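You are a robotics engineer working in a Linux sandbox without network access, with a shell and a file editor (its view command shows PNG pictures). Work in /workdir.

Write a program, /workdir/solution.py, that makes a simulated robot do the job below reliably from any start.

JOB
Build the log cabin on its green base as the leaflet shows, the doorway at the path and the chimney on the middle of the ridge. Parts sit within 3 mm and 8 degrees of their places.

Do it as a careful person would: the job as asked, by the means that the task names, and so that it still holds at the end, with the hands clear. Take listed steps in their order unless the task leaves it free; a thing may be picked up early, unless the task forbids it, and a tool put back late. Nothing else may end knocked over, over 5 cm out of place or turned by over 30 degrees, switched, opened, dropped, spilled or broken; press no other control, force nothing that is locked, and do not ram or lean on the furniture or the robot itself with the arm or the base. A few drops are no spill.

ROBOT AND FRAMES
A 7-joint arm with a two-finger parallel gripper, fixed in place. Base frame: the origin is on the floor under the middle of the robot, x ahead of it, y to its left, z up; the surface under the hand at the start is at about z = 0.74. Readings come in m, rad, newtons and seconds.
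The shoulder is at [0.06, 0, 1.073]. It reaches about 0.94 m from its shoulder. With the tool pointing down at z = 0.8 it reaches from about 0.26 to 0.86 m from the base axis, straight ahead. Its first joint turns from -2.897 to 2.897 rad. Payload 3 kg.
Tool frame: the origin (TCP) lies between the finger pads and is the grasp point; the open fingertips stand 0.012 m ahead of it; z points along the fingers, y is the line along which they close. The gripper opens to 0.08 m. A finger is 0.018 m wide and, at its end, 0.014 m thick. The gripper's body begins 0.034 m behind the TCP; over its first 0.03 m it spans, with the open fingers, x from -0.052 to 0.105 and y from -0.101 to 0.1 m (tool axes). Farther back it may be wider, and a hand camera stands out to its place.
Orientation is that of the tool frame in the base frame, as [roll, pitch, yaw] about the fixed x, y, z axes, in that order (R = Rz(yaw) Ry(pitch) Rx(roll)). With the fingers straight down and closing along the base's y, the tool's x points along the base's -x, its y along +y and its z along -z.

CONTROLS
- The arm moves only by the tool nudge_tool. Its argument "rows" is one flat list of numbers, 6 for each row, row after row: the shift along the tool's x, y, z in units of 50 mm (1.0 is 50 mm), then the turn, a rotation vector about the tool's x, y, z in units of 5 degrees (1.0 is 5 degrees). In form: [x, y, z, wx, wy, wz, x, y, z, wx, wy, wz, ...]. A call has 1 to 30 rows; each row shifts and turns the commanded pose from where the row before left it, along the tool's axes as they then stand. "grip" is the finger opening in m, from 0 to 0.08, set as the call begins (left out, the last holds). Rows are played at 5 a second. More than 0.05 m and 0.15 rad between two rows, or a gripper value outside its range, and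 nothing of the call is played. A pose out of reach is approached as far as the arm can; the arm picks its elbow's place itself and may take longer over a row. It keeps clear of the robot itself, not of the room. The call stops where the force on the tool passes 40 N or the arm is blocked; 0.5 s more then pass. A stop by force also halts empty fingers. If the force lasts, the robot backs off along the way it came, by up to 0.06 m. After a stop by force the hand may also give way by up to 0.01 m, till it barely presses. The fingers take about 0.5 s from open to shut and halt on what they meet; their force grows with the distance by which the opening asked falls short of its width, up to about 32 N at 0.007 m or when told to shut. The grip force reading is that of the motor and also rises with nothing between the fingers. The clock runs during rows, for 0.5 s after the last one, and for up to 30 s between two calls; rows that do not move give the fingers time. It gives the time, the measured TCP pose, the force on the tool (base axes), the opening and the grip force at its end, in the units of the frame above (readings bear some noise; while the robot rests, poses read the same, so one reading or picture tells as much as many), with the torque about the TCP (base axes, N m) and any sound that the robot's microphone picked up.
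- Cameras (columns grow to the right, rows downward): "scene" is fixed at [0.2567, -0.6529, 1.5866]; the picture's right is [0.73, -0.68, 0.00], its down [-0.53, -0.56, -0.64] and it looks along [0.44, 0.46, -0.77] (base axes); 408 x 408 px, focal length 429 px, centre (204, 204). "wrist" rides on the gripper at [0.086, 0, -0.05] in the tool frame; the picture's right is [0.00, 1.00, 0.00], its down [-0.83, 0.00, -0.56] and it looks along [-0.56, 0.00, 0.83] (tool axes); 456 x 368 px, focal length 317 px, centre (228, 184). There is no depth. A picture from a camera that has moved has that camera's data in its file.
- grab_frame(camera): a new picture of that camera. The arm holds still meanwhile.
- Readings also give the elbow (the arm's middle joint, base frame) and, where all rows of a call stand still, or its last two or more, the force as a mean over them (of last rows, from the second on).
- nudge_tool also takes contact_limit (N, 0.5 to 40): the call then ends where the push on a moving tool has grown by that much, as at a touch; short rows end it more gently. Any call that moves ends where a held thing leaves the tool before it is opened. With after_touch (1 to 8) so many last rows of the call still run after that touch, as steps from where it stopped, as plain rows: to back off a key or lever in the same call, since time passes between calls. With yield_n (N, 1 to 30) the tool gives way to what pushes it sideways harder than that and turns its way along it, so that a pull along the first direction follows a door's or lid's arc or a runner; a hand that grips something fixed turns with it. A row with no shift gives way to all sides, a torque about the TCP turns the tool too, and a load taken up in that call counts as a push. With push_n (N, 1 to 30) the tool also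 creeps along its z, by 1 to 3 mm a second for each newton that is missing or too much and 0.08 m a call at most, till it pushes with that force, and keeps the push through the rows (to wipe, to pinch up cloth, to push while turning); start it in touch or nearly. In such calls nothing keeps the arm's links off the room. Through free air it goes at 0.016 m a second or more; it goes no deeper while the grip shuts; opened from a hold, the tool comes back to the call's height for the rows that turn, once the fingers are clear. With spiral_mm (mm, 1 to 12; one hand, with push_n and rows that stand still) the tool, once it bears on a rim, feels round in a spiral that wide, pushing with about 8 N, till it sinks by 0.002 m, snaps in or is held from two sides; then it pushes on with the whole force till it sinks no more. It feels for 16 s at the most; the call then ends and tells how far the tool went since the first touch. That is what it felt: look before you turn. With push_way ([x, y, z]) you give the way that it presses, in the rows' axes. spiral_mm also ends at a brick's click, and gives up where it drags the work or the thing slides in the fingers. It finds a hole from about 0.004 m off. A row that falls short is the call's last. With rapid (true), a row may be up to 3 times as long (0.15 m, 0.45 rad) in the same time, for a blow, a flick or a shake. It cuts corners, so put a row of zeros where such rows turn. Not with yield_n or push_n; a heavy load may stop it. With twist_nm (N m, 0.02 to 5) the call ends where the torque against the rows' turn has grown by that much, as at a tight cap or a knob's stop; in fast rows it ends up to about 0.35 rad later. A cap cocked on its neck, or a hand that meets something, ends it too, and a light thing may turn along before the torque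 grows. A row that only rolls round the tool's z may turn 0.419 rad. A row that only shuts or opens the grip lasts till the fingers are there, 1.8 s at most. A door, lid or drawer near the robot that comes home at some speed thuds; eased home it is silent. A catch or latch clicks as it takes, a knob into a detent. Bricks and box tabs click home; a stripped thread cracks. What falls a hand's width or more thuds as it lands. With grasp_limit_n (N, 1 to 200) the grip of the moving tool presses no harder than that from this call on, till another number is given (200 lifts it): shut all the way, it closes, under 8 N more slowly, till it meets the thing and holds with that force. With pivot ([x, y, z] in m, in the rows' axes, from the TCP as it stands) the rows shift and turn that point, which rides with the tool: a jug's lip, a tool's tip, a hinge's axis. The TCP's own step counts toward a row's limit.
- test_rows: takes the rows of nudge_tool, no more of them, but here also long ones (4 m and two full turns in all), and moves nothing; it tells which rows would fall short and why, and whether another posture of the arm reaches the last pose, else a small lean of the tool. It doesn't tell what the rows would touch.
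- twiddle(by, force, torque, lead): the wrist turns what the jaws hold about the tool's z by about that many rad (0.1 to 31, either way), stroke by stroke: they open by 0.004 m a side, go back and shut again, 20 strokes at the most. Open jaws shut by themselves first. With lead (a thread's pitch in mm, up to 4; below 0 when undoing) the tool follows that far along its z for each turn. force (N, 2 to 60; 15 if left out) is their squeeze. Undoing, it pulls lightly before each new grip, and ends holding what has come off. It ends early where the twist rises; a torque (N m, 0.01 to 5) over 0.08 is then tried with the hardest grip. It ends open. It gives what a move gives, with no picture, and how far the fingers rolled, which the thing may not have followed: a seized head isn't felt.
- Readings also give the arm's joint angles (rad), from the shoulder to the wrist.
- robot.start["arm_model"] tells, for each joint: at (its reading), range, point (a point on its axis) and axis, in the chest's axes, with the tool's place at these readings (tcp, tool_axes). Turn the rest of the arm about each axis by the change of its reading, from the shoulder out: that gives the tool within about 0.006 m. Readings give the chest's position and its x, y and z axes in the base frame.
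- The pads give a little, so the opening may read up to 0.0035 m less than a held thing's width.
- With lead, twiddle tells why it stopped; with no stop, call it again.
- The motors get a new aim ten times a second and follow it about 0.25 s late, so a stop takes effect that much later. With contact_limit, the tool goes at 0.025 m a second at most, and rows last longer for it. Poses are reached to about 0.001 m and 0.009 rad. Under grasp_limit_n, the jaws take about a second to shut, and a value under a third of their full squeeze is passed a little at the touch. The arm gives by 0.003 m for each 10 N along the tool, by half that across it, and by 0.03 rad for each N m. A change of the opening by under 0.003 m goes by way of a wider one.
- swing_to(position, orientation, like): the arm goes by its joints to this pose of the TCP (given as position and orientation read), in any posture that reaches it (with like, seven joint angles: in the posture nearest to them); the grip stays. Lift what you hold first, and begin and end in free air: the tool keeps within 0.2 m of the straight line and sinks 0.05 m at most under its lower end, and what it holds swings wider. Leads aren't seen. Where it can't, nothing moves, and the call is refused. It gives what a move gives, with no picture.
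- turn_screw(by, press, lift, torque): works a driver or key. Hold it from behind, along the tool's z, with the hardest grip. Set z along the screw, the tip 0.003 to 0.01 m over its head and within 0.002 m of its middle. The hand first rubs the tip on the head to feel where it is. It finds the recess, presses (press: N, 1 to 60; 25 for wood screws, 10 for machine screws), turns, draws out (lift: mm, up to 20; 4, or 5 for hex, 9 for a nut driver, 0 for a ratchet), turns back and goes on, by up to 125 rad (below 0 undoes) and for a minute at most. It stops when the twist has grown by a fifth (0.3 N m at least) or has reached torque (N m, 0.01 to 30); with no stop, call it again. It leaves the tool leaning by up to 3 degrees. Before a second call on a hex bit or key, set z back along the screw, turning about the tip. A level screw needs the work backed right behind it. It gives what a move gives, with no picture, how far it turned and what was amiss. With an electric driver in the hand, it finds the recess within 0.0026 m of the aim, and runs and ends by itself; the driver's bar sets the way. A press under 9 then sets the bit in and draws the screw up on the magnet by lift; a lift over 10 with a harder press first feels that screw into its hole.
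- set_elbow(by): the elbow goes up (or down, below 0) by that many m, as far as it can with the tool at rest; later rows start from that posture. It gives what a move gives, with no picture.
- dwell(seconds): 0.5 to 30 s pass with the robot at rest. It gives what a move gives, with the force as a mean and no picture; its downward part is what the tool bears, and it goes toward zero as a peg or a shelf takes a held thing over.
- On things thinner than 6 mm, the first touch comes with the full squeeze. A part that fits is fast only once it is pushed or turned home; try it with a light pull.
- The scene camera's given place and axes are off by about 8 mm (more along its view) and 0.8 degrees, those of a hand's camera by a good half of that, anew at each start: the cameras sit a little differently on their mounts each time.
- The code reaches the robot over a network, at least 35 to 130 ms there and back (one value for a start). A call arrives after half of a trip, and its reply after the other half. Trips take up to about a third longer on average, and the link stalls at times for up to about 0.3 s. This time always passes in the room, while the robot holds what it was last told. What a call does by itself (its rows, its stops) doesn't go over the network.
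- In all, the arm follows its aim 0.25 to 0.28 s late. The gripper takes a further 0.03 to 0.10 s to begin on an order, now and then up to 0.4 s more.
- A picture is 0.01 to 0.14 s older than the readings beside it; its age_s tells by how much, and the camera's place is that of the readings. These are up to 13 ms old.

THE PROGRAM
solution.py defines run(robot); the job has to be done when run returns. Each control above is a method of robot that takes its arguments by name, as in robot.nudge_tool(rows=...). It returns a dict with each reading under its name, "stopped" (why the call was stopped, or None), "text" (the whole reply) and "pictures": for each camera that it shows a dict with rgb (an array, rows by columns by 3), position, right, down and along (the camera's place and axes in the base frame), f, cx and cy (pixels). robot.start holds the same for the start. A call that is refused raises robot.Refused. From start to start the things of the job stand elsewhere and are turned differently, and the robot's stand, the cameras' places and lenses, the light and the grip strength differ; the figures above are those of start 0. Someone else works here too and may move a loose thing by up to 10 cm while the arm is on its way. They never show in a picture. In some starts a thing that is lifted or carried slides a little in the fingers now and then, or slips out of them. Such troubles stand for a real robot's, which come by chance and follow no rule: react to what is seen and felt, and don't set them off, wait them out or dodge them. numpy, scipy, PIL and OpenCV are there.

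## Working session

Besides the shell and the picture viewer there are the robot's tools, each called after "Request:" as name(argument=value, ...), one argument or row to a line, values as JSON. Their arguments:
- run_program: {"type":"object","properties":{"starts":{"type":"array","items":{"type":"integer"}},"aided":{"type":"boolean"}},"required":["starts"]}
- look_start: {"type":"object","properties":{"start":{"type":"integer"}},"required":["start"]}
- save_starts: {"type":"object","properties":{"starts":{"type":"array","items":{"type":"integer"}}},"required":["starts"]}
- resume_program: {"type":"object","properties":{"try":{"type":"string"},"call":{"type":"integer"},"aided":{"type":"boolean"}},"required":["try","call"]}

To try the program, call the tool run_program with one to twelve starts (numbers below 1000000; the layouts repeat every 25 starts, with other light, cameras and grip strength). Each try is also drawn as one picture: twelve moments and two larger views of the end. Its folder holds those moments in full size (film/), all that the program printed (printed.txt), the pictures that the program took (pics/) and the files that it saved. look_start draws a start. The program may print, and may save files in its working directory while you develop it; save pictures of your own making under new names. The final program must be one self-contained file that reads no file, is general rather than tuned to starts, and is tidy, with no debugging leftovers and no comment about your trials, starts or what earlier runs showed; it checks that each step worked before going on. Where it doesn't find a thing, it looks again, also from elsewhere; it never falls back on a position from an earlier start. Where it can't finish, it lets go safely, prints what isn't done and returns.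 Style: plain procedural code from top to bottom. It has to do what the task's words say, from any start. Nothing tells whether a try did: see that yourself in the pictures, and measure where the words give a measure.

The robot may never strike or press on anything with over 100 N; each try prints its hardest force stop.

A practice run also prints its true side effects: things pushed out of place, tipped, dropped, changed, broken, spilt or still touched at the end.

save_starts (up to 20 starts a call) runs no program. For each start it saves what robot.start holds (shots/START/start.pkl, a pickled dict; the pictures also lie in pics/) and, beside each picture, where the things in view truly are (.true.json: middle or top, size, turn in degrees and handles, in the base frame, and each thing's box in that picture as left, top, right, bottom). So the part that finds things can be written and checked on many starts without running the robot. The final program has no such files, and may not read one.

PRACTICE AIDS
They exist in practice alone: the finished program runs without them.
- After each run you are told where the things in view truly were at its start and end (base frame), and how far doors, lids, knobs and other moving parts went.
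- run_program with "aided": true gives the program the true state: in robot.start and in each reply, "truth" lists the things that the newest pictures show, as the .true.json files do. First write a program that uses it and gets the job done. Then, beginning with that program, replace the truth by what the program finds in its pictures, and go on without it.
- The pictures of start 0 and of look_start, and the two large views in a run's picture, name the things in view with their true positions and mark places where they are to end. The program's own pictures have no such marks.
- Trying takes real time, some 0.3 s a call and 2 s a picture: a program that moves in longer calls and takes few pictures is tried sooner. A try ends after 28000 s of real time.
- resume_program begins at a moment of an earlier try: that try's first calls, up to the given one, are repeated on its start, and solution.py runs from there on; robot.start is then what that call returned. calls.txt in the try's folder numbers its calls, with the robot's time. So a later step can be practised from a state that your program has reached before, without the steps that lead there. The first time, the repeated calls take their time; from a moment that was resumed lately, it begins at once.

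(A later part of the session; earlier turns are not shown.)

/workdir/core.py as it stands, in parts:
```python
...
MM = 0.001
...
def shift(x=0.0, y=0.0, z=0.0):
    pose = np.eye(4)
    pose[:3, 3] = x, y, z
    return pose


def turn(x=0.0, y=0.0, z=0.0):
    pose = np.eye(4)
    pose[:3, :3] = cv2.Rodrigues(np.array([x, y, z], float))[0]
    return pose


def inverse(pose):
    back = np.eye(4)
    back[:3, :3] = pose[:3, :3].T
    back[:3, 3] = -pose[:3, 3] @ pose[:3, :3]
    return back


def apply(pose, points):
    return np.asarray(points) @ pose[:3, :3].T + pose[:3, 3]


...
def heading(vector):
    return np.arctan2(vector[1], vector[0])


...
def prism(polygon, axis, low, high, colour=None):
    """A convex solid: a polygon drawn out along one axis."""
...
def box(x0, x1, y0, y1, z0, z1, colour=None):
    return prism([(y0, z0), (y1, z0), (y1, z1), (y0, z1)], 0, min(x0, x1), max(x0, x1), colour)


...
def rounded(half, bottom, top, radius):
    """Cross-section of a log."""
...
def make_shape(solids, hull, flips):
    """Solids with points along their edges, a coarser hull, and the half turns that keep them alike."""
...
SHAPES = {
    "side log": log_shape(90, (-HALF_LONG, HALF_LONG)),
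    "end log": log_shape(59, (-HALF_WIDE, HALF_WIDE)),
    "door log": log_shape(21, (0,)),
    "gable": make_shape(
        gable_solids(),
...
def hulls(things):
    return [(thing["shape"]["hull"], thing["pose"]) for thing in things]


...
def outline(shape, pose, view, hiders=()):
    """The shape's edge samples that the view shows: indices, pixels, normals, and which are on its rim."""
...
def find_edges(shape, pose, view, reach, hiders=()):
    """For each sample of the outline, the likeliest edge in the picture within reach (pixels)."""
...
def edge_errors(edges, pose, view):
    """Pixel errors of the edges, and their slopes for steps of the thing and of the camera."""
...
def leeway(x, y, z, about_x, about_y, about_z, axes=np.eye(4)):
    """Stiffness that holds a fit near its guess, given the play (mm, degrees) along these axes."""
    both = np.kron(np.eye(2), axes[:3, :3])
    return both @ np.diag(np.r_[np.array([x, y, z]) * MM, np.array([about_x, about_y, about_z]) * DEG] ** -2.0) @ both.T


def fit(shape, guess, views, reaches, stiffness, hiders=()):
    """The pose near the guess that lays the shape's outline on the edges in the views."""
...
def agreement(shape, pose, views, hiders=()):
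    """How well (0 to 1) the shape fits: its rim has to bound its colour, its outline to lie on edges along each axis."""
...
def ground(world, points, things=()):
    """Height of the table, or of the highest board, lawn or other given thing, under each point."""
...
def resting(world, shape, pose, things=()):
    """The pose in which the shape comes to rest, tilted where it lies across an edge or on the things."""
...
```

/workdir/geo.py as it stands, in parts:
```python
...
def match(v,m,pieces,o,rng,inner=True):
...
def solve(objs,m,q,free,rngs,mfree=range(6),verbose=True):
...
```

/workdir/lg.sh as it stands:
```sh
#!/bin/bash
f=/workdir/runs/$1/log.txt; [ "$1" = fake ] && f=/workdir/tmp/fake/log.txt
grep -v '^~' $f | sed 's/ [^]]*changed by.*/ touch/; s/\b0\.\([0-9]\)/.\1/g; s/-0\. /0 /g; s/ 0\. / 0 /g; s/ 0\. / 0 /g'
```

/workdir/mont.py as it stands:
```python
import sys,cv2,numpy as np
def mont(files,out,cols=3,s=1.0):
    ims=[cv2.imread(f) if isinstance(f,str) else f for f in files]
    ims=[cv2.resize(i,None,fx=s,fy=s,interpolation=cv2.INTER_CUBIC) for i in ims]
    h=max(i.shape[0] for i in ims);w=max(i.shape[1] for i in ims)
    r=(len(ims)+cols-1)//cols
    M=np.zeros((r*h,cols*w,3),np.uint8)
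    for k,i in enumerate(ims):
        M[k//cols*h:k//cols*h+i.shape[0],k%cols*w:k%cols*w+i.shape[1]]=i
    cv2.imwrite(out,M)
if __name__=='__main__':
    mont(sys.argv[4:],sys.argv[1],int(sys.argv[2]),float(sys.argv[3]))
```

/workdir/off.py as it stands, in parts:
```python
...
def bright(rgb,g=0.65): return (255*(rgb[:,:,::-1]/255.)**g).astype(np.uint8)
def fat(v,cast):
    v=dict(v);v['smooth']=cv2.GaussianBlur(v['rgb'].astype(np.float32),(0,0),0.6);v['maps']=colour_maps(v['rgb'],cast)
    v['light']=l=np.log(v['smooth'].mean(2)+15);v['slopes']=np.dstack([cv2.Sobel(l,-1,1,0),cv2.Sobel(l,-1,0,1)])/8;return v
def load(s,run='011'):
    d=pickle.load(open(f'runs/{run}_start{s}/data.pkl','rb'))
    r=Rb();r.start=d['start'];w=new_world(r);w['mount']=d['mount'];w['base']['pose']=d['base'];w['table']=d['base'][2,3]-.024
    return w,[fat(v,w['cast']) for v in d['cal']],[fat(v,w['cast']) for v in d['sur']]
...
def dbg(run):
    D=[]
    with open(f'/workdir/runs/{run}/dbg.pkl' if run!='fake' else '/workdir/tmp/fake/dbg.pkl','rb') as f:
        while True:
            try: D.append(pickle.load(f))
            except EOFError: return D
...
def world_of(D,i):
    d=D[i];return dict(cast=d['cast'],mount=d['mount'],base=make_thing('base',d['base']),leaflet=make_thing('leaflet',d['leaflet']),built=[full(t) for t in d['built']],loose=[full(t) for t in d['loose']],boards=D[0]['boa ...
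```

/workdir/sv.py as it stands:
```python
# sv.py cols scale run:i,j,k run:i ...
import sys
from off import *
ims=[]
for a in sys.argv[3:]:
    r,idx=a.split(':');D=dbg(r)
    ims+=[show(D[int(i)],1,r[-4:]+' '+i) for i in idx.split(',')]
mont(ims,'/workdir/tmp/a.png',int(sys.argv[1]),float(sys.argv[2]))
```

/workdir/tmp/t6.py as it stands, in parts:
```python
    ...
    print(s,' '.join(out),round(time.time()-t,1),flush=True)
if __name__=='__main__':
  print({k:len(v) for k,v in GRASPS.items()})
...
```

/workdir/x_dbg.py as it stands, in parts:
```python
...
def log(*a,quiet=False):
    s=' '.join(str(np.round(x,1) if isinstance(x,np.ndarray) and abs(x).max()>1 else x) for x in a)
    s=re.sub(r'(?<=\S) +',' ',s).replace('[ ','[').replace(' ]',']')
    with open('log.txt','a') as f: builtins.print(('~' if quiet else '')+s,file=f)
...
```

```bash
cd /workdir; cat off.py; tail -5 runs/017_start12/calls.txt | cut -c1-300; grep -n -i -E 'short|block|reach' runs/017_start1/calls.txt | head; ls runs/017_start1/pics | tail -4; cat runs/017_start1/pics/$(ls runs/017_start1/pics | grep json | tail -1)
```

```text
import pickle,json,time,glob
from core import *
from mont import mont
np.set_printoptions(precision=2,suppress=True,linewidth=170)
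U=np.repeat([MM,DEG],3)
class Rb: pass
def bright(rgb,g=0.65): return (255*(rgb[:,:,::-1]/255.)**g).astype(np.uint8)
def fat(v,cast):
    v=dict(v);v['smooth']=cv2.GaussianBlur(v['rgb'].astype(np.float32),(0,0),0.6);v['maps']=colour_maps(v['rgb'],cast)
    v['light']=l=np.log(v['smooth'].mean(2)+15);v['slopes']=np.dstack([cv2.Sobel(l,-1,1,0),cv2.Sobel(l,-1,0,1)])/8;return v
def load(s,run='011'):
    d=pickle.load(open(f'runs/{run}_start{s}/data.pkl','rb'))
    r=Rb();r.start=d['start'];w=new_world(r);w['mount']=d['mount'];w['base']['pose']=d['base'];w['table']=d['base'][2,3]-.024
    return w,[fat(v,w['cast']) for v in d['cal']],[fat(v,w['cast']) for v in d['sur']]
def draw(v,things,s=2,hiders=()):
    im=cv2.resize(bright(v['rgb']),None,fx=s,fy=s,interpolation=cv2.INTER_CUBIC)
    for t in things:
        idx,px,n,rim=outline(t.get('shape') or SHAPES[t['kind']],t['pose'],v,hiders)
        for u,r in zip(px,rim): cv2.circle(im,tuple(np.round(((u+.5)*s-.5)*8).astype(int)),5,(255,255,0) if r else (255,0,255),-1,cv2.LINE_AA,3)
    return im
def truth(s):
    T={}
    for c in('scene','wrist'):
        for x in json.load(open(f'shots/{s%25}/pics/000_{c}.true.json'))['things']: T[tuple(x['centre'])]=x
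    return list(T.values())
STARTS=[2,4,5,7,8,15,16,19,21,24]
def dbg(run):
    D=[]
    with open(f'/workdir/runs/{run}/dbg.pkl' if run!='fake' else '/workdir/tmp/fake/dbg.pkl','rb') as f:
        while True:
            try: D.append(pickle.load(f))
            except EOFError: return D
def full(t): return dict({'moves':0,**t},shape=t.get('shape') or SHAPES[t['kind']])
def show(d,s=1,label=''):
    im=draw(d['view'],[d['part']] if d['part'] and d['tag']!='end' else [],s);cv2.putText(im,f"{label} {d['tag']}",(3,14),0,.5,(255,255,255),1);return im
def world_of(D,i):
    d=D[i];return dict(cast=d['cast'],mount=d['mount'],base=make_thing('base',d['base']),leaflet=make_thing('leaflet',d['leaflet']),built=[full(t) for t in d['built']],loose=[full(t) for t in d['loose']],boards=D[0]['boards'],shoulder=d['shoulder'],lens=d['lens'],table=d['table'],tool=None,aim=None,workbench=make_thing('workbench',d.get('workbench')),held=None,hold=d.get('hold'),failed=[],doubt=None)
1088 2123.2 s grab_frame
1089 2126.6 s nudge_tool
1090 2126.8 s grab_frame
1091 2131.4 s nudge_tool
1092 2131.7 s grab_frame
956_wrist.json
956_wrist.png
958_wrist.json
958_wrist.png
{"position": [0.5918, 0.1796, 0.9814], "right": [0.8684, 0.4958, 0.0002], "down": [0.3049, -0.5344, 0.7883], "along": [0.391, -0.6846, -0.6153], "f": 317.0, "cx": 228.0, "cy": 184.0, "age_s": 0.046}
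```

```bash
cd /workdir; for s in 1; do ./lg.sh 017_start$s | cut -c1-130 | sed 's/ es on the.*//' | grep -v -E 'search|close|check' ; done
```

```text
cal [0. 0 0 0 0 0 .85 .88 .78 .79 .8 .8]
   chim .123 [493.2 -391.9 763.2] .91
   0 survey
found 19 mount [-4.5 -3.1 4.8 .5 -.4 -.4] [685. 15.4 764.9]
0 door log t 54.6 from [623.1 161.3 759.3] [0 0 1.] grasp [0. 0 6.] [0. 0 -1.] 62 True
   3 hold [-.4 -.2 .7 -.4 0 -0.] .52
   seat [.8 .1 4.4 0 .1 -.2] [.3, .7, .1] .0412
   4 hold [0 -.2 -.1 -.2 0 0.] .1
   aside .0412
   5 hold [0 -.2 -.2 -.2 0 -0.] .63
   6 hold [.1 -.1 .7 .2 0 0.] .71
   seat [.5 1.1 1.1 -.2 0 -.1] [.1, .2, .1] .0412
0 door log t 114.0 from [678.1 158.8 758.9] [-.03 .1 .99] grasp [0. 0 6.] [0. 0 -1.] 62 True
   11 hold [-1.2 -1.2 -2.5 -6.7 0 0.] .51
   seat [-.3 .9 4.7 .3 -.1 -0.] [-.2, -.2, .2] .0413
   12 hold [.1 1. -.9 6.7 0 0.] .31
   aside .0413
   13 hold [0. -.1 .4 .2 0 0.] .24
   14 hold [.2 -.6 .6 .4 0 0.] .68
   seat [-.9 .5 1.2 .1 .1 .3] [.1, .4, .7] .0413
0 door log t 172.3 from [734.1 159.1 758.9] [0. -.01 1.] grasp [0. 0 6.] [0. 0 -1.] 62 True
   19 hold [-.5 -.4 -.9 -.4 0 -0.] .52
   seat [-.3 -.56 -.65 -.11 -.09 .08] [.1, .4, -.1] .0412
1 door log t 205.3 from [470.7 124.6 750.4] [0 0 1.] grasp [0. 0 6.] [0. 0 -1.] 62 True
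1 door log t 219.5 from [493.8 239.5 751.5] [0 0 1.] grasp [0. 0 6.] [0. 0 -1.] 62 True
   25 hold [-.2 -.2 0 -.3 0 -0.] .52
   seat [.8 .4 3.5 -.1 .1 .1] [-.4, .5, -.9] .0413
   26 hold [-.1 -.2 -.5 -.1 0 -0.] .32
   aside .0413
   27 hold [-.9 .5 -.8 -.1 0 -0.] .6
   28 hold [1. -.7 .9 .2 0 -0.] .76
   seat [1.4 .6 1.2 0 0 -0.] [-.3, .3, .7] .0413
1 door log t 272.2 from [389.9 41. 751.6] [0 0 1.] grasp [0. 0 6.] [0. 0 -1.] 62 True
1 door log t 285.3 from [493.9 238.4 751.6] [0. 0 1.] grasp [0. 0 6.] [0. 0 -1.] 62 True
1 door log t 295.8 from [470.9 125.7 750.4] [0 -1. 0.] grasp [0 -7.1 8.4] [0. .64 -.77] 62 False
1 door log t 309.0 from [470.1 124.4 750.7] [0. 0 1.] grasp [0. 0 6.] [0. 0 -1.] 62 True
   39 hold [0 0 .1 .1 0 0.] .62
   seat [-.08 -.28 -.23 .02 -.1 -.16] [.7, .1, .1] .0412
2 end log t 342.5 from [692.5 -179. 759.5] [-.01 -.01 1.] grasp [0. 0 6.] [0. 0 -1.] 34 True
   43 hold [-.2 .1 -.2 0 0 0.] .57
   seat [.5 .3 4.5 0 -.2 -0.] [-.1, -1.3, .6] .014
   44 hold [.2 .1 .5 0 -.2 0.] .67
   seat [.3 -.3 4.6 0 .3 -.2] [.8, -.8, -.1] .014
   45 hold [.1 .2 .1 0 0 -0.] .65
   seat [-.5 0 5.2 0 -.2 .3] [.1, -.2, .4] .014
   46 hold [-.2 -.1 -.2 0 -.1 0.] .66
   seat [1.5 .2 4. 0 .3 -.2] [.0, -.5, 1.2] .014
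   47 hold [.2 0 0 0 -.1 0.] .64
   seat [-.1 -.6 3.9 0 .1 -.2] [1.4, .3, .8] .014
   48 hold [0. 0 .2 0 0 0.] .64
   seat [-.4 -.6 5.3 0 -.1 .2] [-.2, -.3, .1] .014
   49 hold [.1 0 -.2 0 0 .1] .69
   seat [-1. -.4 4.4 .1 -.1 .3] [.5, -.5, -.1] .014
   50 hold [.1 0 .2 0 0 0.] .67
   seat [1.5 0 5.4 .1 0 -.1] [-.2, -.4, .5] .014
   51 hold [-.3 .2 -.2 0 -.2 -0.] .68
   seat [.1 .7 6.5 -.2 0 0.] [-.9, -.4, .6] .014
   52 hold [.2 0 -.2 0 -.1 0.] .64
   seat [.3 -.1 4.5 -.2 0 .1] [.5, .0, .5] .014
   aside .014
   53 hold [-.1 -.2 .1 0 .3 0.] .66
   54 hold [-.5 -.2 -.9 0 .5 .1] .72
   seat [.87 .35 -.32 -.09 -.05 .07] [-.7, .1, .4] .014
2 end log t 466.8 from [602.8 -178.9 759.6] [-.01 -.01 1.] grasp [0. 0 6.] [0. 0 -1.] 34 True
   60 hold [-.1 0 -1.3 0 -.2 .1] .67
   seat [-.74 .53 .14 -.09 .24 -.07] [.8, -.9, .4] .0137
3 side log t 503.8 from [683.1 329. 759.6] [.01 -.01 1.] grasp [-20. 0 6.] [0. 0 -1.] 34 True
   64 hold [-1.2 .5 -5.5 0 5.4 -.1] .61
   seat [.15 .16 -.24 -.1 -.04 -.1] [.4, -.7, 1.0] .0139
4 side log t 544.9 from [728.4 329.4 759.3] [0. 0 1.] grasp [-20. 0 6.] [0. 0 -1.] 34 True
   68 hold [-1. .4 -1.1 0 .5 -.2] .59
   seat [.1 .6 4.4 0 -.1 0.] [-.3, -.2, .3] .0142
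   69 hold [.5 0 .4 0 -.3 0.] .47
   seat [-1.4 -.5 1.2 0 -.2 -.2] [1.0, -.5, .7] .0142
5 door log t 585.9 from [391.3 44.2 749.9] [0 -1. 0.] grasp [0 -7.8 7.8] [0. .71 -.71] 62 False
5 door log t 593.9 from [390.9 43.1 750.8] [-.01 0 1.] grasp [0. 0 6.] [0. 0 -1.] 62 True
   74 hold [-.2 -.1 .1 0 0 -0.] .49
   seat [.35 -.1 .67 .28 .09 -.02] [.6, -.4, 1.7] .0415
6 door log t 628.0 from [496.5 239.8 749.3] [0 -1. -0.] grasp [0 -8.4 7.1] [0. .77 -.64] 62 False
6 door log t 640.6 from [494.3 238.8 751.5] [0. 0 1.] grasp [0. 0 6.] [0. 0 -1.] 62 True
6 door log t 662.4 from [495. 238.7 750.5] [0 0 1.] grasp [0. 0 6.] [0. 0 -1.] 62 True
6 door log t 681.9 from [493.9 238.5 751.3] [.01 0 1.] grasp [0. 0 6.] [0. 0 -1.] 62 True
   87 hold [-.5 -.2 .6 -.2 0 -0.] .63
   seat [-.63 -.19 .89 .07 -.2 .02] [-.4, .1, .6] .0415
7 end log t 719.6 from [647.6 -178.9 759.6] [0 -.02 1.] grasp [0. 0 6.] [0. 0 -1.] 34 True
   91 hold [-.3 .1 -.1 0 .1 0.] .55
   seat [-.2 0 4. 0 0 -0.] [.8, -.1, -.6] .0138
   92 hold [.4 .1 .5 0 .1 -.1] .64
   seat [.5 -.1 .79 -.09 -.25 -.14] [.2, 1.0, .4] .0138
8 side log t 762.0 from [638.1 328.5 760.3] [.01 .01 1.] grasp [-20. 0 6.] [0. 0 -1.] 34 True
   97 hold [-.6 .5 .2 0 .1 -0.] .61
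   seat [-1. -1. 1.3 0 -.3 -.1] [.1, .5, .0] .0141
9 side log t 803.0 from [593.5 328. 759.6] [0. -.02 1.] grasp [-20. 0 6.] [0. 0 -1.] 34 True
   101 hold [-1.6 .6 0 0 -.2 -0.] .55
   seat [.3 .8 4.3 .2 0 .1] [-.1, -.2, -.7] .0136
   102 hold [.7 0 0 0 -.6 0.] .59
   seat [-.24 -.3 .78 -.33 -.25 .11] [-.1, .8, 1.3] .0136
10 end log t 841.5 from [460.5 -94.5 750.6] [0. -.01 1.] grasp [0. 0 6.] [0. 0 -1.] 34 True
   DROPPED 859.5 [458.7 -95.3 804.] .0
   seen end log [459.7 -94.5 750.5] .85
10 end log t 872.7 from [347.1 -360.1 750.1] [0. 0 1.] grasp [0. 0 6.] [0. 0 -1.] 34 True
   111 hold [.1 .1 .4 0 .3 0.] .55
   seat [1.3 -.2 .5 0 .2 -.3] [-1.1, -.5, .0] .0139
11 end log t 913.0 from [459.7 -94.5 750.5] [0 0 1.] grasp [0. 0 6.] [0. 0 -1.] 34 True
   115 hold [-.1 .3 -3. 0 -.2 -0.] .53
   seat [-.44 .14 .24 -.2 -.07 .12] [-.6, .2, 1.7] .0139
12 side log t 957.9 from [395.9 274.2 750.2] [0. 0 1.] grasp [-20. 0 6.] [0. 0 -1.] 34 True
   120 hold [-.4 .5 .6 0 -.1 -.2] .56
   aside .0137
   121 hold [0. -.1 -.8 0 .3 0.] .58
   122 hold [.5 -.2 -.5 0 1.7 .1] .5
   seat [-.4 -.3 2. -.2 -.1 .1] [.1, -.4, .5] .0137
12 side log t 1022.1 from [413.3 279.7 752.4] [0. 0 1.] grasp [-20. 0 6.] [0. 0 -1.] 34 True
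   129 hold [-.5 0 -.5 0 .4 .1] .42
   seat [-.48 -.11 .1 -.1 .15 .31] [-.4, .8, .9] .0135
13 side log t 1061.8 from [773.2 329.9 759.7] [.01 0 1.] grasp [-20. 0 6.] [0. 0 -1.] 34 True
   blocked [49.6 3.8 -223.9 .1 .5 1.4] None
13 side log t 1071.7 from [773.2 329.9 759.7] [.01 0 1.] grasp [-21. 0 5.9] [.17 0 -.98] 34 True
   blocked [-3.1 4.6 -238.8 .3 7.9 3.9] None
13 side log t 1078.8 from [773.2 329.9 759.7] [.01 0 1.] grasp [-35. 0 6.] [0. 0 -1.] 34 True
   blocked [23.3 8.9 -242.9 -.1 -1.7 10.5] None
13 side log t 1085.9 from [773.2 329.9 759.7] [.01 0 1.] grasp [-36. 0 5.9] [.17 0 -.98] 34 True
   139 hold [-.7 .3 .3 0 .1 -.1] .51
   seat [-.52 .11 .52 .33 .07 -.01] [-.2, -1.0, .5] .0137
14 gable t 1122.2 from [412.3 -240.7 762.1] [0. 0 1.] grasp [0. 0 7.] [0. 0 -1.] 34 True
   143 hold [-.3 .2 .3 0 -.2 -.1] .86
   seat [.6 -.4 1.1 -.1 -.2 -0.] [.5, .3, -.3] .0139
15 gable t 1158.5 from [784.1 -236.8 771.4] [0 0 1.] grasp [0. 0 7.] [0. 0 -1.] 34 True
   147 hold [-.1 .1 .6 0 -.2 -.1] .85
   seat [.1 -.7 1.2 -.2 .2 0.] [.1, -.3, .3] .0142
16 roof panel t 1190.3 from [694.2 -308.7 761.7] [0 0 1.] grasp [-28. 0 12.] [0. 0 -1.] 33 True
   151 hold [-.3 0 -4.5 0 4.5 -0.] .7
   aside .0122
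   152 hold [-.2 .6 .4 0 -.1 -.1] .67
   153 hold [-.2 -.1 -2.2 0 2.5 0.] .55
   seat [.67 .01 .27 -.2 .06 .11] [-1.0, -.3, .0] .0122
16 roof panel t 1245.6 from [668.6 -242.4 761.4] [0 0 1.] grasp [-28. 0 12.] [0. 0 -1.] 33 True
   160 hold [.1 -.1 -.2 0 .3 0.] .7
   aside .012
   161 hold [-.1 .4 -.2 0 .2 -.1] .65
   162 hold [-.2 -.1 .6 0 -.1 .1] .69
   seat [-.1 .56 .44 .08 -.14 .07] [.4, .4, .3] .012
16 roof panel t 1300.3 from [667.8 -241.8 761.6] [0. 0 1.] grasp [-28. 0 12.] [0. 0 -1.] 33 True
   168 hold [-.8 .1 .1 0 0 .2] .72
   aside .0121
   169 hold [.3 .4 0 0 .1 -.2] .73
   170 hold [-.4 .2 .2 0 .1 -0.] .68
   seat [-.61 .44 .51 -.06 -.14 -.27] [.3, .8, .3] .0121
16 roof panel t 1361.9 from [667.3 -242. 761.7] [0. 0 1.] grasp [-28. 0 12.] [0. 0 -1.] 33 True
   177 hold [-.6 .3 -.9 .1 .2 -.2] .72
   seat [1.7 .2 -.3 .1 0 .1] [-.1, .8, -.2] .0121
17 roof panel t 1395.7 from [733.3 -464.8 757.8] [.08 0 1.] grasp [0. 1.7 11.9] [0. -.14 -.99] 19 False
   width .0122 [.0, -.8, 3.4] [1.4 0 -.9 0 .1 0.]
   aside .0121
   181 hold [-1.5 .7 .3 -6.6 .1 -.1] .87
   182 hold [0 0 0 0 0 -0.] .9
   seat [-.05 -.69 .07 -.02 -.06 -.07] [-.7, .2, .5] .0121
17 roof panel t 1445.8 from [668.2 -262.9 761.2] [0. 0 1.] grasp [-28. 0 12.] [0. 0 -1.] 33 True
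   189 hold [-.3 .5 -1. 0 .5 0.] .77
   seat [.59 -.79 -.89 0 .22 -.29] [-.5, -.4, 1.7] .0124
18 chimney t 1477.1 from [493.2 -391.9 763.2] [0 .01 1.] grasp [0. 0 17.] [0. 0 -1.] 47 True
   193 hold [-.3 .3 .2 .2 0 -0.] .78
   seat [.22 .88 .02 .19 -.08 -.09] [-.4, .1, 1.2] .0262
END 1524.0 side .39 [1.5 -2.5 -.2] .2 | side .05 [.2 3.6 0.] 2.4 | gabl .64 [-.3 -1.1 -.2] .7 | gabl .55 [0. -.8 -.7] .7 | roof .7
```

```bash
cd /workdir; cat > lg.sh <<'EOF'
#!/bin/bash
# compact log: one line per move
f=/workdir/runs/$1/log.txt; [ "$1" = fake ] && f=/workdir/tmp/fake/log.txt
python3 - "$f" "$2" <<'PY'
import sys,re
L=[l.rstrip() for l in open(sys.argv[1]) if not l.startswith('~')]
out=[];full=sys.argv[2]=='all'
def nums(s): return [float(x) for x in re.findall(r'-?\d+\.?\d*(?:e-?\d+)?',s)]
for l in L:
    w=l.split()
    if not w: continue
    if re.match(r'\d+ [a-z ]+ t ',l):
        n=nums(l);out.append('%d%s t%d (%d,%d)%s%s:'%(n[0],w[1][0],n[1],n[2],n[3],'' if n[7]**2>.9 else ' up%.1f,%.1f'%(n[5],n[6]),'' if w[-1]=='True' else '*'))
    elif not out or not l.startswith(' '): out.append(l[:400])
    elif len(w)>2 and w[1] in('close','hold','check'):
        n=nums(l);d=max(abs(x) for x in n[1:4]);a=max(abs(x) for x in n[4:7])
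        out[-1]+=' %s%d=%d%s'%({'close':'c','hold':'h','check':'k'}[w[1]],n[0],n[7]*100,'(%.0f/%.0f)'%(d,a) if d>2.2 or a>4 else '')
    elif w[0]=='seat': out[-1]+=' S%.1f'%nums(l)[2]
    elif len(w)>1 and w[1]=='search': out[-1]+=' ?'+w[0]
    elif w[0]=='aside': out[-1]+=' aside'
    else: out[-1]+=' '+' '.join(w)[:150].replace('0.','.') if 0 else ' '+' '.join(w)[:200]
for o in out:
    if full or not re.fullmatch(r'\d+\w t\d+ \(\S+\): c\d+=\d+ c\d+=\d+ h\d+=\d+ S\S+ k\d+=\d+',o): print(o)
PY
EOF
for s in 3 4 7 8 10; do echo == $s; ./lg.sh 017_start$s | grep -v -E '^(cal|found|END)'; done
```

```text
== 3
2e t191 (602,-249): c9=85 c10=66 h11=72 S3.2 h12=72 S0.7 k13=76
5d t306 (602,119): c22=75 c23=54 h24=35 aside h25=40 h26=54 S1.2 k27=65 ?28 ?29
5d t355 (479,145): c30=50 c31=44 h32=40 S4.0 h33=26 aside h34=46 h35=63 S0.6 k36=62 ?37 ?38
7e t481 (558,-229): c47=80 c48=54 h49=59 S0.2 k50=67 k51=62
8s t518 (645,274): c52=70 c53=54 h54=63 S0.6 k55=70 k56=66
9s t568 (488,258): c57=60 c58=56 h59=57 aside h60=55 h61=53 S0.9 k62=68 k63=61 ?64 ?65
9s t629 (601,275): c66=62 c67=46 h68=56 aside h69=56 h70=66 S-0.3 k71=69 ?72 ?73
13s t830 (780,270): c90=81 c91=67 h92=52 aside h93=52 h94=68 S-0.4 k95=70 k96=64 ?97 ?98
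16r t1014 (694,-453): c111=84 c112=78 h113=63 aside h114=70 h115=57 S-0.1 k116=73(4/2) k117=66 ?118 ?119
16r t1074 (413,290): c120=77 c121=57 h122=70 aside h123=72 h124=55 S0.4 k125=74(4/1) k126=71 ?127 ?128
16r t1141 (413,290): c129=77 c130=61 h131=67 aside h132=65 h133=60 S0.0 k134=73(3/2) k135=67 ?136 ?137
16r t1207 (412,291): c138=76 c139=59 h140=71 aside h141=69 h142=64 S-0.2 k143=69 k144=67 ?145 ?146
16r t1266 (412,290): c147=78 c148=56 h149=71 aside h150=67 h151=50 S-0.2 k152=71(3/2) k153=67 ?154 ?155
== 4
1d t116 (605,36): c5=79(0/12)
2e t151 (490,-237): c10=86 c11=79 h12=75 S5.3 h13=75 S1.1 k14=79
7e t336 (552,-279): c31=81 c32=76 h33=63 S2.5 h34=59 S0.2 k35=72 k36=71
11e t502 (642,-279): c49=80 c50=80 h51=62 S0.3 k52=70 k53=67
12s t545 (597,212): c54=87 c55=74 h56=62 S4.5 h57=59 S4.0 h58=56 S0.1 k59=71
13s t603 (436,222): c60=75 c61=70 h62=56 S3.8 h63=60 S1.0 k64=69
16r t711 (644,-409): c73=82 c74=61 h75=81(4/4) S-0.8 k76=84
17r t753 (704,-559)*: c77=71 c78=33(4/0) ?79 ?80
17r t776 (705,-559)*: c81=56(2/8)
17r t785 (704,-558)*: c82=63 blocked [0. -1. -4.4 0.1 -0.1 0.] stopped in row 9: the force on the tool changed by as much as was asked; the commanded pose now lies on the row's line, as far along as the tool got ?83 ?84
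17r t805 (704,-558)*: c85=66 c86=60 width 0.0123 [0.3, 0.7, 1.8] [0.4 -0. -2.8 -0. -0.1 0.] aside h87=66(1/7) h88=60 S-0.1 k89=88 ?90 ?91
== 7
1d t89 (572,58): c5=78 c6=66 h7=67 S3.8 h8=56 S4.1 h9=59 S3.6 h10=59 S5.0 h11=57 S4.8 h12=55 S3.5 h13=59 S4.4 h14=61 S4.9 h15=59 S3.6 h16=62 S5.2 aside h17=74 h18=59 S0.1 k19=81 ?20 ?21
1d t206 (492,102): c22=78 c23=59 DROPPED 226.1 [507.5 76.6 828.2] 0.0001 k24=81 ?25 ?26 seen door log [493.1 102.7 758.9] 0.79
2e t273 (642,-278): c31=86 c32=75 h33=74 S3.8 h34=73 S0.2 k35=79
3s t308 (551,217): c36=80 c37=67 h38=70 S4.4 h39=69 S0.5 k40=75
4s t349 (686,216): c41=7 ?42 ?43 gone side log [686.7 216.2 758.1] 0.03 seen side log [666.7 125.3 757.4] 0.72
6d t438 (493,102): c52=81 c53=63 DROPPED 458.2 [522.3 39. 845.6] 0.0 k54=74 ?55 ?56 seen door log [504.7 81.9 757.8] 0.69
8s t532 (666,125): c65=79 c66=72 h67=60(5/6) S0.8 k68=69
17r t861 (548,-560)*: c101=92 blocked [-0.3 0. -4. 0.2 -0.1 0.2] stopped in row 9: the force on the tool changed by as much as was asked; the commanded pose now lies on the row's line, as far along as the tool got ?102 ?103
17r t884 (548,-560)*: c104=84 c105=28(4/2) ?106 ?107
17r t905 (547,-562)*: c108=59(2/4) c109=68(2/11)
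17r t918 (547,-564)*: c110=81 c111=74(2/6) width 0.0125 [0.2, 1.1, 3.4] [-0.23 -0. 0.36 -0. -0.03 -0.] aside h112=78(1/7) h113=91 S-0.8 k114=87 ?115 ?116
17r t964 (315,-319): c117=94 c118=90 h119=68 S4.7 h120=84(5/0) S-0.4 k121=76
18c t1012 (454,-476) up-0.0,-1.0*: c122=95 c123=89 width 0.0268 [0.9, 0.8, 0.0] [0.34 0. -0.31 0. -0.1 -0.] aside h124=90 h125=69 S-0.6 k126=89 ?127 ?128
== 8
1d t125 (627,54): c5=67 c6=50(3/90)
1d t136 (475,113): c7=75 blocked [-0. -0.3 -4.6 -0.3 -0.1 0.1] stopped in row 8: the force on the tool changed by as much as was asked; the commanded pose now lies on the row's line, as far along as the tool got ?8 ?9 gone door log [626.8 57.4 758.] 0.38 seen door log [627.6 54.5 758.4] 0.78
1d t154 (627,54): c10=69 c11=47(2/90)
5d t299 (757,84)*: c28=79 c29=22 ?30 ?31 gone door log [627.3 57.5 758.1] 0.36 seen door log [627.2 54.7 758.1] 0.75
6d t352 (757,84)*: c36=80 c37=28 ?38 ?39
6d t372 (757,84)*: c40=78 c41=24 ?42 ?43
6d t392 (757,84)*: c44=81 c45=32 ?46 ?47
6d t413 (757,84)*: c48=77 c49=24 ?50 ?51
6d t434 (757,84)*: c52=80 c53=34 ?54 ?55
6d t455 (757,84)*: c56=81 c57=31 ?58 ?59
6d t475 (757,84)*: c60=80 c61=27 ?62 ?63
6d t497 (757,84)*: c64=80 c65=40 width 0.0138 [0.0, 1.0, 0.8] [-0.9 0. 1.7 -0. -0.7 0.] aside h66=26 h67=22(2/15) S0.9 k68=63 ?69 ?70
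6d t540 (568,95): c71=57 c72=49(1/90)
6d t552 (568,96) up-0.0,-1.0*: c73=83(2/91)
6d t558 (569,95): c74=60 c75=47(2/89)
6d t567 (567,97) up-0.0,-1.0*: c76=86(3/91)
6d t573 (568,95): c77=62 c78=50 h79=56(0/6) S0.3 k80=56
8s t631 (732,212): c85=67 c86=56 h87=48 S1.9 k88=66 k89=64
16r t913 (643,-409): c118=74 c119=67 h120=70 aside h121=66 h122=78 S0.8 k123=70(4/0) k124=68 ?125 ?126
18c t1053 (448,-451): c135=59 c136=34 ?137 ?138
== 10
6d t305 (478,705): c25=42 c26=24 ?27 ?28 gone door log [478.8 706.2 758.4] 0.0 seen door log [437.5 667. 758.4] 0.67
13s t577 (367,809)*: c57=60 c58=62 width 0.0136 [0.3, -0.1, 1.2] [0.3 -0. 1.6 0. 0.3 -0.] aside h59=60(3/13) h60=74 S0.0 k61=69 k62=63 ?63 ?64
17r t780 (845,205) up-0.0,0.4*: c81=82 c82=15(3/1) ?83 ?84 gone roof panel [845.2 205.6 758.4] 0.79 seen roof panel [847.5 203.5 757.8] 0.79
17r t805 (847,203) up-0.0,0.3*: c85=78 c86=26 ?87 ?88 gone roof panel [847.2 203.7 757.9] 0.8 seen roof panel [848.7 201.1 757.] 0.8
17r t830 (848,201)*: c89=78 c90=33(3/1) ?91 ?92
17r t859 (848,201)*: c93=83 c94=28 ?95 ?96
17r t883 (849,200)*: c97=34(3/3) ?98 ?99
17r t902 (849,200)*: c100=57(2/6) blocked [-1.1 0.4 -5.5 0.1 -0.4 0.2] stopped in row 8: the force on the tool changed by as much as was asked; the commanded pose now lies on the row's line, as far along as the tool got ?101 ?102
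17r t925 (850,199)*: c103=63 c104=26(7/2) ?105 ?106
17r t948 (849,198)*: c107=68 c108=25(3/1) ?109 ?110
17r t972 (849,197)*: c111=72 c112=27(3/1) ?113 ?114
17r t995 (849,197)*: c115=75(2/7) blocked [-1.2 1.3 -22.5 0.4 -0. 0.1] None ?116 ?117
17r t1022 (850,194)*: c118=62 c119=15 ?120 ?121
17r t1045 (849,194)*: c122=80 c123=13 ?124 ?125
17r t1068 (849,194)*: c126=75 c127=24(2/4) ?128 ?129
17r t1091 (850,194)*: c130=59 c131=75(2/14)
17r t1104 (850,194)*: c132=81(2/6) c133=65 width 0.0123 [-0.9, 1.0, 3.2] [0. 0. -2.2 0. -0.1 0.] aside h134=74(1/6) h135=81 S-0.4 k136=85 ?137 ?138
17r t1147 (463,117): c139=85 c140=87 h141=66 S0.2 k142=82 k143=78
```

```bash
cd /workdir; python3 sv.py 3 0.9 017_start1:3,4,26,43,44,47,120,151,160 && echo ok
```

```text
ok
```

View /workdir/tmp/a.png

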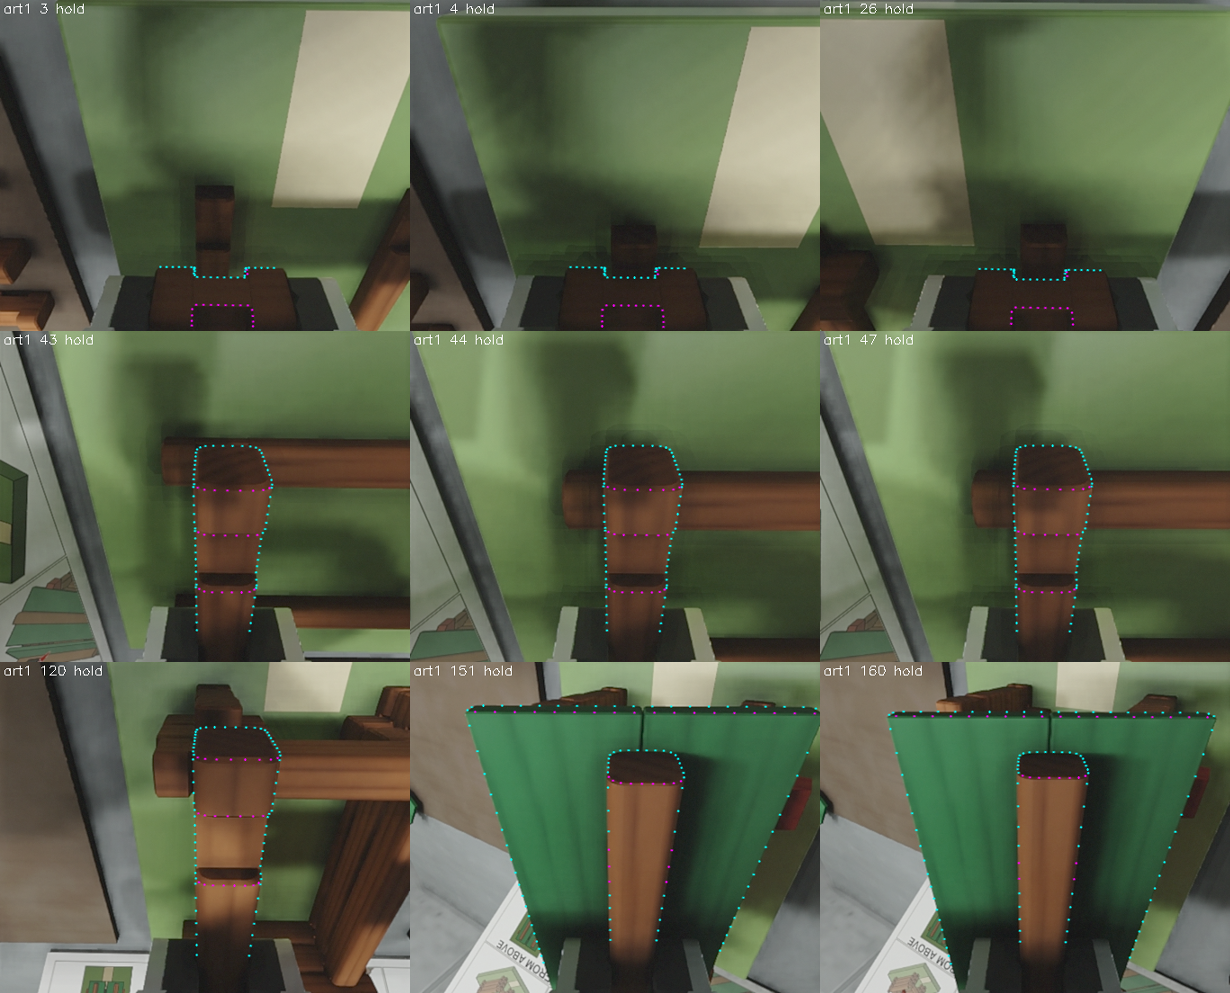

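```bash
cd /workdir; cat > tmp/u1.py <<'EOF'
import sys,re; sys.path.insert(0,'/workdir')
from off import *
for run in sys.argv[1:]:
    D=dbg(run);L=open(f'runs/{run}/log.txt').read().split('\n');print(run,D[0]['base'][:3,3]/MM)
    for k,l in enumerate(L):
        m=re.match(r'\s+(\d+) hold',l)
        if m and L[k+1].split()[0]=='seat':
            i=int(m[1]);d=D[i];w=world_of(D,i);n=len(w['built'])
            if np.linalg.norm((d['part']['pose']-d['base'])[:2,3])>.1 or n>7: continue
            v=fat(d['view'],d['cast']);e=np.array([float(x) for x in L[k+1].split('[')[1].split(']')[0].split()])
            P=d['part']['pose'];H=[(SHAPES[d['part']['kind']]['hull'],P)]
            b=fit(SHAPES['base'],d['base'],[v],(6,4,2),leeway(3,3,3,.001,.001,.001),H+hulls(w['built']))
            db=(b-d['base'])[:3,3]@P[:3,:3]/MM
            print(i,n,d['part']['kind'][0],'seat',e[:3].round(1),'base',db.round(1),'rel',(e[:2]-db[:2]).round(1),'hold',(inverse(v['tool'])@P)[:3,3].round(4)/MM)
EOF
python3 tmp/u1.py 017_start1 017_start7 017_start3
```

```text
017_start1 [684.96  15.44 764.88]
3 0 d seat [0.8 0.1 4.4] base [0.1 0.3 0.3] rel [ 0.7 -0.2] hold [0.8 0.4 4.7]
11 0 d seat [-0.3  0.9  4.7] base [-0.1  0.4  0.1] rel [-0.2  0.5] hold [1.7 1.2 7.6]
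19 0 d seat [-0.3 -0.6 -0.6] base [ 0.   0.5 -0.3] rel [-0.3 -1. ] hold [-1.2  0.5  5.6]
25 1 d seat [0.8 0.4 3.5] base [0.  0.4 0.2] rel [ 0.8 -0. ] hold [0.8 0.2 3.9]
39 1 d seat [-0.1 -0.3 -0.2] base [-0.1  0.2 -0.1] rel [ 0.  -0.4] hold [0.  0.  5.7]
43 2 e seat [0.5 0.3 4.5] base [-0.1 -0.2 -0.2] rel [0.6 0.5] hold [1.1 0.1 5.9]
44 2 e seat [ 0.3 -0.3  4.6] base [-0.1  0.1 -0.2] rel [ 0.4 -0.4] hold [0.9 0.2 5.4]
45 2 e seat [-0.5  0.   5.2] base [-0.2  0.3  0.2] rel [-0.3 -0.3] hold [0.8 0.4 5.3]
46 2 e seat [1.5 0.2 4. ] base [ 0.   0.1 -0.1] rel [1.5 0.1] hold [1.  0.3 5.5]
47 2 e seat [-0.1 -0.6  3.9] base [ 0.1  0.1 -0.2] rel [-0.2 -0.7] hold [0.8 0.3 5.5]
48 2 e seat [-0.4 -0.6  5.3] base [ 0.1  0.1 -0.1] rel [-0.5 -0.7] hold [0.8 0.3 5.3]
49 2 e seat [-1.  -0.4  4.4] base [ 0. -0. -0.] rel [-1.  -0.4] hold [0.6 0.3 5.5]
50 2 e seat [1.5 0.  5.4] base [ 0.2 -0.   0.1] rel [1.3 0. ] hold [0.6 0.3 5.3]
51 2 e seat [0.1 0.7 6.5] base [-0.1  0.2  0.1] rel [0.2 0.5] hold [0.9 0.5 5.4]
52 2 e seat [ 0.3 -0.1  4.5] base [-0.   0.  -0.1] rel [ 0.3 -0.1] hold [0.7 0.5 5.6]
60 2 e seat [-0.7  0.5  0.1] base [-0.  -0.2 -0.2] rel [-0.7  0.8] hold [-0.2 -0.   7.3]
64 3 s seat [ 0.2  0.2 -0.2] base [-0.5  0.3  0.4] rel [ 0.7 -0.1] hold [-20.    0.5  10.2]
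68 4 s seat [0.1 0.6 4.4] base [-0.4  0.   0.1] rel [0.5 0.6] hold [-19.8   0.4   4.7]
69 4 s seat [-1.4 -0.5  1.2] base [-0.2 -0.   0.1] rel [-1.2 -0.5] hold [-20.3   0.4   4.3]
74 5 d seat [ 0.4 -0.1  0.7] base [-0.1  0.5  0.1] rel [ 0.5 -0.6] hold [-0.3  0.2  6.7]
87 6 d seat [-0.6 -0.2  0.9] base [-0.   0.4 -0. ] rel [-0.6 -0.6] hold [-1.   0.5  6.1]
91 7 e seat [-0.2  0.   4. ] base [ 0.   0.1 -0.1] rel [-0.2 -0.1] hold [-0.1  0.1  6.8]
92 7 e seat [ 0.5 -0.1  0.8] base [-0.  -0.1 -0. ] rel [ 0.5 -0. ] hold [-0.6  0.3  6.2]
017_start7 [622.77 -88.19 763.93]
3 0 d seat [ 0.2  0.1 -0. ] base [ 0.4 -0.2  0.3] rel [-0.3  0.3] hold [0.2 0.2 4.6]
7 1 d seat [-0.2  0.2  3.8] base [ 0.4 -0.7 -0.2] rel [-0.6  0.9] hold [ 1.8 -0.3  5.4]
8 1 d seat [-0.2  0.2  4.1] base [ 0.5 -0.5  0.1] rel [-0.7  0.7] hold [ 1.7 -0.3  5. ]
9 1 d seat [-0.2  0.4  3.6] base [ 0.5 -0.8 -0.3] rel [-0.7  1.2] hold [ 1.9 -0.2  5.5]
10 1 d seat [ 0.2 -0.9  5. ] base [ 0.3 -0.4  0. ] rel [-0.1 -0.5] hold [ 2.  -0.3  5.1]
11 1 d seat [0.1 0.4 4.8] base [ 0.2 -0.4 -0.2] rel [-0.1  0.8] hold [ 1.8 -0.2  5.2]
12 1 d seat [0.1 0.8 3.5] base [ 0.5  0.5 -0.3] rel [-0.4  0.3] hold [ 1.9 -0.2  5.1]
13 1 d seat [ 0.1 -0.3  4.4] base [ 0.5 -0.6 -0.2] rel [-0.4  0.3] hold [ 1.9 -0.2  6.5]
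14 1 d seat [0.6 0.1 4.9] base [ 0.4 -0.2  0. ] rel [0.2 0.3] hold [1.8 0.  6.2]
15 1 d seat [-0.4  0.2  3.6] base [ 0.2 -0.7 -0.1] rel [-0.6  0.9] hold [ 1.8 -0.1  6.6]
16 1 d seat [ 0.7 -0.2  5.2] base [ 0.  -0.6  0.1] rel [0.7 0.4] hold [1.6 0.4 6.3]
29 1 d seat [ 0.3 -0.2 -0.9] base [ 0.2 -0.7 -0. ] rel [0.1 0.4] hold [ 0.2 -0.1  6. ]
33 2 e seat [ 0.2 -0.8  3.8] base [-0.  -0.3  0.5] rel [ 0.2 -0.5] hold [ 0.9 -0.   5.5]
34 2 e seat [ 0.3 -0.6  0.2] base [-0.1 -0.   0.5] rel [ 0.4 -0.6] hold [ 0.7 -0.1  5.6]
38 3 s seat [ 0.2 -0.6  4.4] base [ 0.1 -0.2  0.1] rel [ 0.1 -0.4] hold [-19.7  -0.1   3.9]
39 3 s seat [ 0.2 -0.4  0.5] base [ 0.1  0.  -0.1] rel [ 0.1 -0.4] hold [-20.3  -0.1   4. ]
46 4 s seat [ 0.5 -0.2  0.7] base [-0.3 -0.1 -0.3] rel [ 0.8 -0.1] hold [-20.1   0.    6.1]
50 5 d seat [0.4 0.  0.2] base [ 0.4 -0.4  0.3] rel [-0.   0.4] hold [-0.4 -0.3  6.4]
59 6 d seat [-0.4  0.1  0.2] base [ 0.2  0.1 -0.4] rel [-0.6  0. ] hold [ 1.4 -0.1  4.4]
63 7 e seat [ 0.6 -0.1 -0.4] base [ 0.1 -0.2  0.4] rel [0.6 0.2] hold [-0.1 -0.3  7.2]
017_start3 [655.4  -49.2  764.43]
3 0 d seat [0.2 0.6 0.1] base [0.2 0.5 0.4] rel [0. 0.] hold [-1.3  0.1  5.5]
7 1 d seat [ 0.4 -0.2  0.3] base [0.4 0.4 0.1] rel [ 0.  -0.5] hold [-0.2  0.1  6.9]
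11 2 e seat [-0.2 -0.3  3.2] base [ 0.4 -0.  -0.1] rel [-0.6 -0.3] hold [0.5 0.2 6.1]
12 2 e seat [ 0.2 -0.3  0.7] base [ 0.4  0.  -0.1] rel [-0.2 -0.3] hold [ 0.5 -0.2  5.9]
16 3 s seat [-0.3  0.2  0.1] base [ 0.  -0.1  0.4] rel [-0.3  0.3] hold [-20.    0.2   5.8]
20 4 s seat [ 0.1  0.4 -0.4] base [-0.2  0.2  0.1] rel [0.3 0.2] hold [-20.4   0.5   7.3]
32 5 d seat [-0.  1.  4.] base [0.2 0.1 0.3] rel [-0.2  0.9] hold [-1.6  0.1  6. ]
41 5 d seat [1.  1.  0.8] base [0.2 0.1 0.3] rel [0.8 0.9] hold [-0.1 -0.   6.3]
45 6 d seat [ 1.3 -1.   0.2] base [-0.  -0.2  0.1] rel [ 1.3 -0.8] hold [1.  0.1 5.9]
49 7 e seat [ 0.1 -0.2  0.2] base [0.4 0.  0.1] rel [-0.3 -0.2] hold [1.3 0.2 6.7]
```

```bash
cd /workdir; cat > tmp/u2.py <<'EOF'
# gather close/hold views of flat-lying logs into one small file
import sys,re; sys.path.insert(0,'/workdir')
from off import *
out=[]
for s in (1,3,4,7,8,10,12):
    run=f'017_start{s}';D=dbg(run)
    for i,d in enumerate(D):
        if d['tag'] in('close','hold') and not (s==12 and 66<i<290):
            e={k:d[k] for k in d if k not in('first','boards')};e['run']=s;e['i']=i;e['boards']=D[0]['boards']
            e['near']=d['tag']=='close' and D[i-1]['tag']=='close' and np.linalg.norm((D[i-1]['view']['tool']-d['view']['tool'])[:3,3])<.06 and d['view']['tool'][2,3]<D[i-1]['view']['tool'][2,3]-.02
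            out.append(e)
pickle.dump(out,open('tmp/close17.pkl','wb'));print(len(out))
EOF
python3 tmp/u2.py; cat > tmp/u3.py <<'EOF'
import sys; sys.path.insert(0,'/workdir')
from off import *
E=pickle.load(open('tmp/close17.pkl','rb'))
def mk(kind,hw,hh,r,nw,web,trim):
    half,notches={'door log':(21,(0,)),'end log':(59,(-40,40)),'side log':(90,(-71,71))}[kind]
    section=rounded(hw,-hh,hh,r);cuts=[trim-half]+[x+s for x in notches for s in(-nw,nw)]+[half-trim]
    sol=[prism(section,0,a,b,'wood') for a,b in zip(cuts[::2],cuts[1::2])]+[box(a,b,-hw,hw,-web,web,'wood') for a,b in zip(cuts[1::2],cuts[2::2])]
    return make_shape(sol,[box(-half,half,-7,7,-9.5,9.5)],(0,1,2))
if __name__=='__main__':
 for kind in('door log','end log','side log'):
  pairs=[]
  for a,b in zip(E,E[1:]):
    if b['near'] and a['part']['kind']==kind and a['part']['pose'][2,2]>.999 and a['score']>.55 and b['score']>.25:
        w=world_of([a],0);P=a['part']['pose'];g=ground(w,apply(P,SHAPES[kind]['corners']))
        if np.ptp(g)<1e-4: pairs.append([[fat(a['view'],a['cast']),fat(b['view'],b['cast'])],shift(*P[:2,3],g[0]+.0095)@turn(z=heading(P[:3,0])),a['run']])
  pairs=pairs[::max(1,len(pairs)//20)]
  p=np.array([7.1,9.45,2.7,8.4,4.5,.4])
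  for it in range(4):
    S=mk(kind,*p);dS=[mk(kind,*(p+.002*np.eye(6)[k])) for k in range(6)]
    dP=[(x['samples'][:,0]-S['samples'][:,0])/.002 if len(x['samples'])==len(S['samples']) else 0*S['samples'][:,0] for x in dS]
    A=np.eye(6)*.5;B=np.zeros(6);tot=[];dz=[]
    for q in pairs:
        q[1]=fit(S,q[1],q[0],(4,3),leeway(5,5,.01,.01,.01,3));J=[];R=[];W=[]
        for v in q[0]:
            ed=find_edges(S,q[1],v,3);er,sl,_=edge_errors(ed,q[1],v)
            J.append(np.c_[sl[:,[0,1,5]],np.array([(d[ed['index']]*sl[:,:3]).sum(1) for d in dP]).T]);R.append(er);W.append(ed['trust']/(1+er**2))
        J=np.vstack(J);R=np.hstack(R);W=np.hstack(W);M=J.T@(J*W[:,None]);b=J.T@(R*W);K=np.linalg.solve(M[:3,:3],M[:3,3:])
        A+=M[3:,3:]-M[3:,:3]@K;B+=b[3:]-K.T@b[:3];tot.append([agreement(S,q[1],[v]) for v in q[0]])
    print(kind,len(pairs),p.round(2),np.mean(tot,0),np.min(tot,0));p=p-np.linalg.solve(A,B)*1.3
EOF
python3 tmp/u3.py
```

```text
651
door log 37 [7.1  9.45 2.7  8.4  4.5  0.4 ] [0.71 0.43] [0.55 0.17]
door log 37 [7.29 9.59 3.3  8.51 4.51 0.38] [0.72 0.45] [0.57 0.17]
door log 37 [7.3  9.61 3.41 8.56 4.51 0.36] [0.72 0.46] [0.56 0.18]
door log 37 [7.31 9.59 3.41 8.57 4.51 0.35] [0.72 0.46] [0.56 0.17]
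end log 27 [7.1  9.45 2.7  8.4  4.5  0.4 ] [0.75 0.5 ] [0.58 0.29]
end log 27 [7.18 9.93 2.68 8.48 4.62 0.77] [0.75 0.65] [0.57 0.34]
end log 27 [ 7.19 10.01  2.67  8.5   4.61  0.81] [0.76 0.66] [0.56 0.34]
end log 27 [ 7.18 10.02  2.65  8.51  4.64  0.81] [0.76 0.66] [0.56 0.34]
side log 34 [7.1  9.45 2.7  8.4  4.5  0.4 ] [0.68 0.5 ] [0.58 0.26]
side log 34 [7.14 9.71 2.46 8.46 4.84 0.52] [0.68 0.6 ] [0.56 0.22]
side log 34 [7.16 9.94 2.51 8.48 4.79 0.67] [0.68 0.64] [0.54 0.32]
side log 34 [ 7.16 10.12  2.6   8.47  4.79  0.8 ] [0.68 0.65] [0.53 0.35]
```

```bash
cd /workdir; cat > tmp/u4.py <<'EOF'
import sys; sys.path.insert(0,'/workdir')
from off import *
E=pickle.load(open('tmp/close17.pkl','rb'))
ims=[]
for r,i in [(12,35),(12,42),(7,7),(1,6),(4,11),(10,2)]:
    k=[n for n,e in enumerate(E) if e['run']==r and e['i']==i][0];e=E[k];v=fat(e['view'],e['cast']);P=e['part']['pose'];S=SHAPES[e['part']['kind']]
    if e['near']:
        a=E[k-1];w=world_of([a],0);P=a['part']['pose'];P=resting(w,S,P);P=fit(S,P,[fat(a['view'],a['cast'])],(4,3,2),leeway(5,5,.01,.01,.01,3))
    s=5;im=cv2.resize(bright(v['rgb'],.45),None,fx=s,fy=s,interpolation=cv2.INTER_CUBIC)
    idx,px,n,rim=outline(S,P,v)
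    for u,rr in zip(px,rim): cv2.circle(im,tuple(np.round(((u+.5)*s-.5)*8).astype(int)),12,(255,255,0) if rr else (255,0,255),-1,cv2.LINE_AA,3)
    c=px.mean(0)*s;W,H=(900,520) if e['part']['kind']=='door log' else (2100,1213)
    x0=int(np.clip(c[0]-W/2,0,456*s-W));y0=int(np.clip(c[1]-H/2,0,368*s-H));ims.append(cv2.resize(im[y0:y0+H,x0:x0+W],(900,520),interpolation=cv2.INTER_AREA))
mont(ims,'tmp/a.png',2,.75)
EOF
python3 tmp/u4.py && echo ok
```

```text
ok
```

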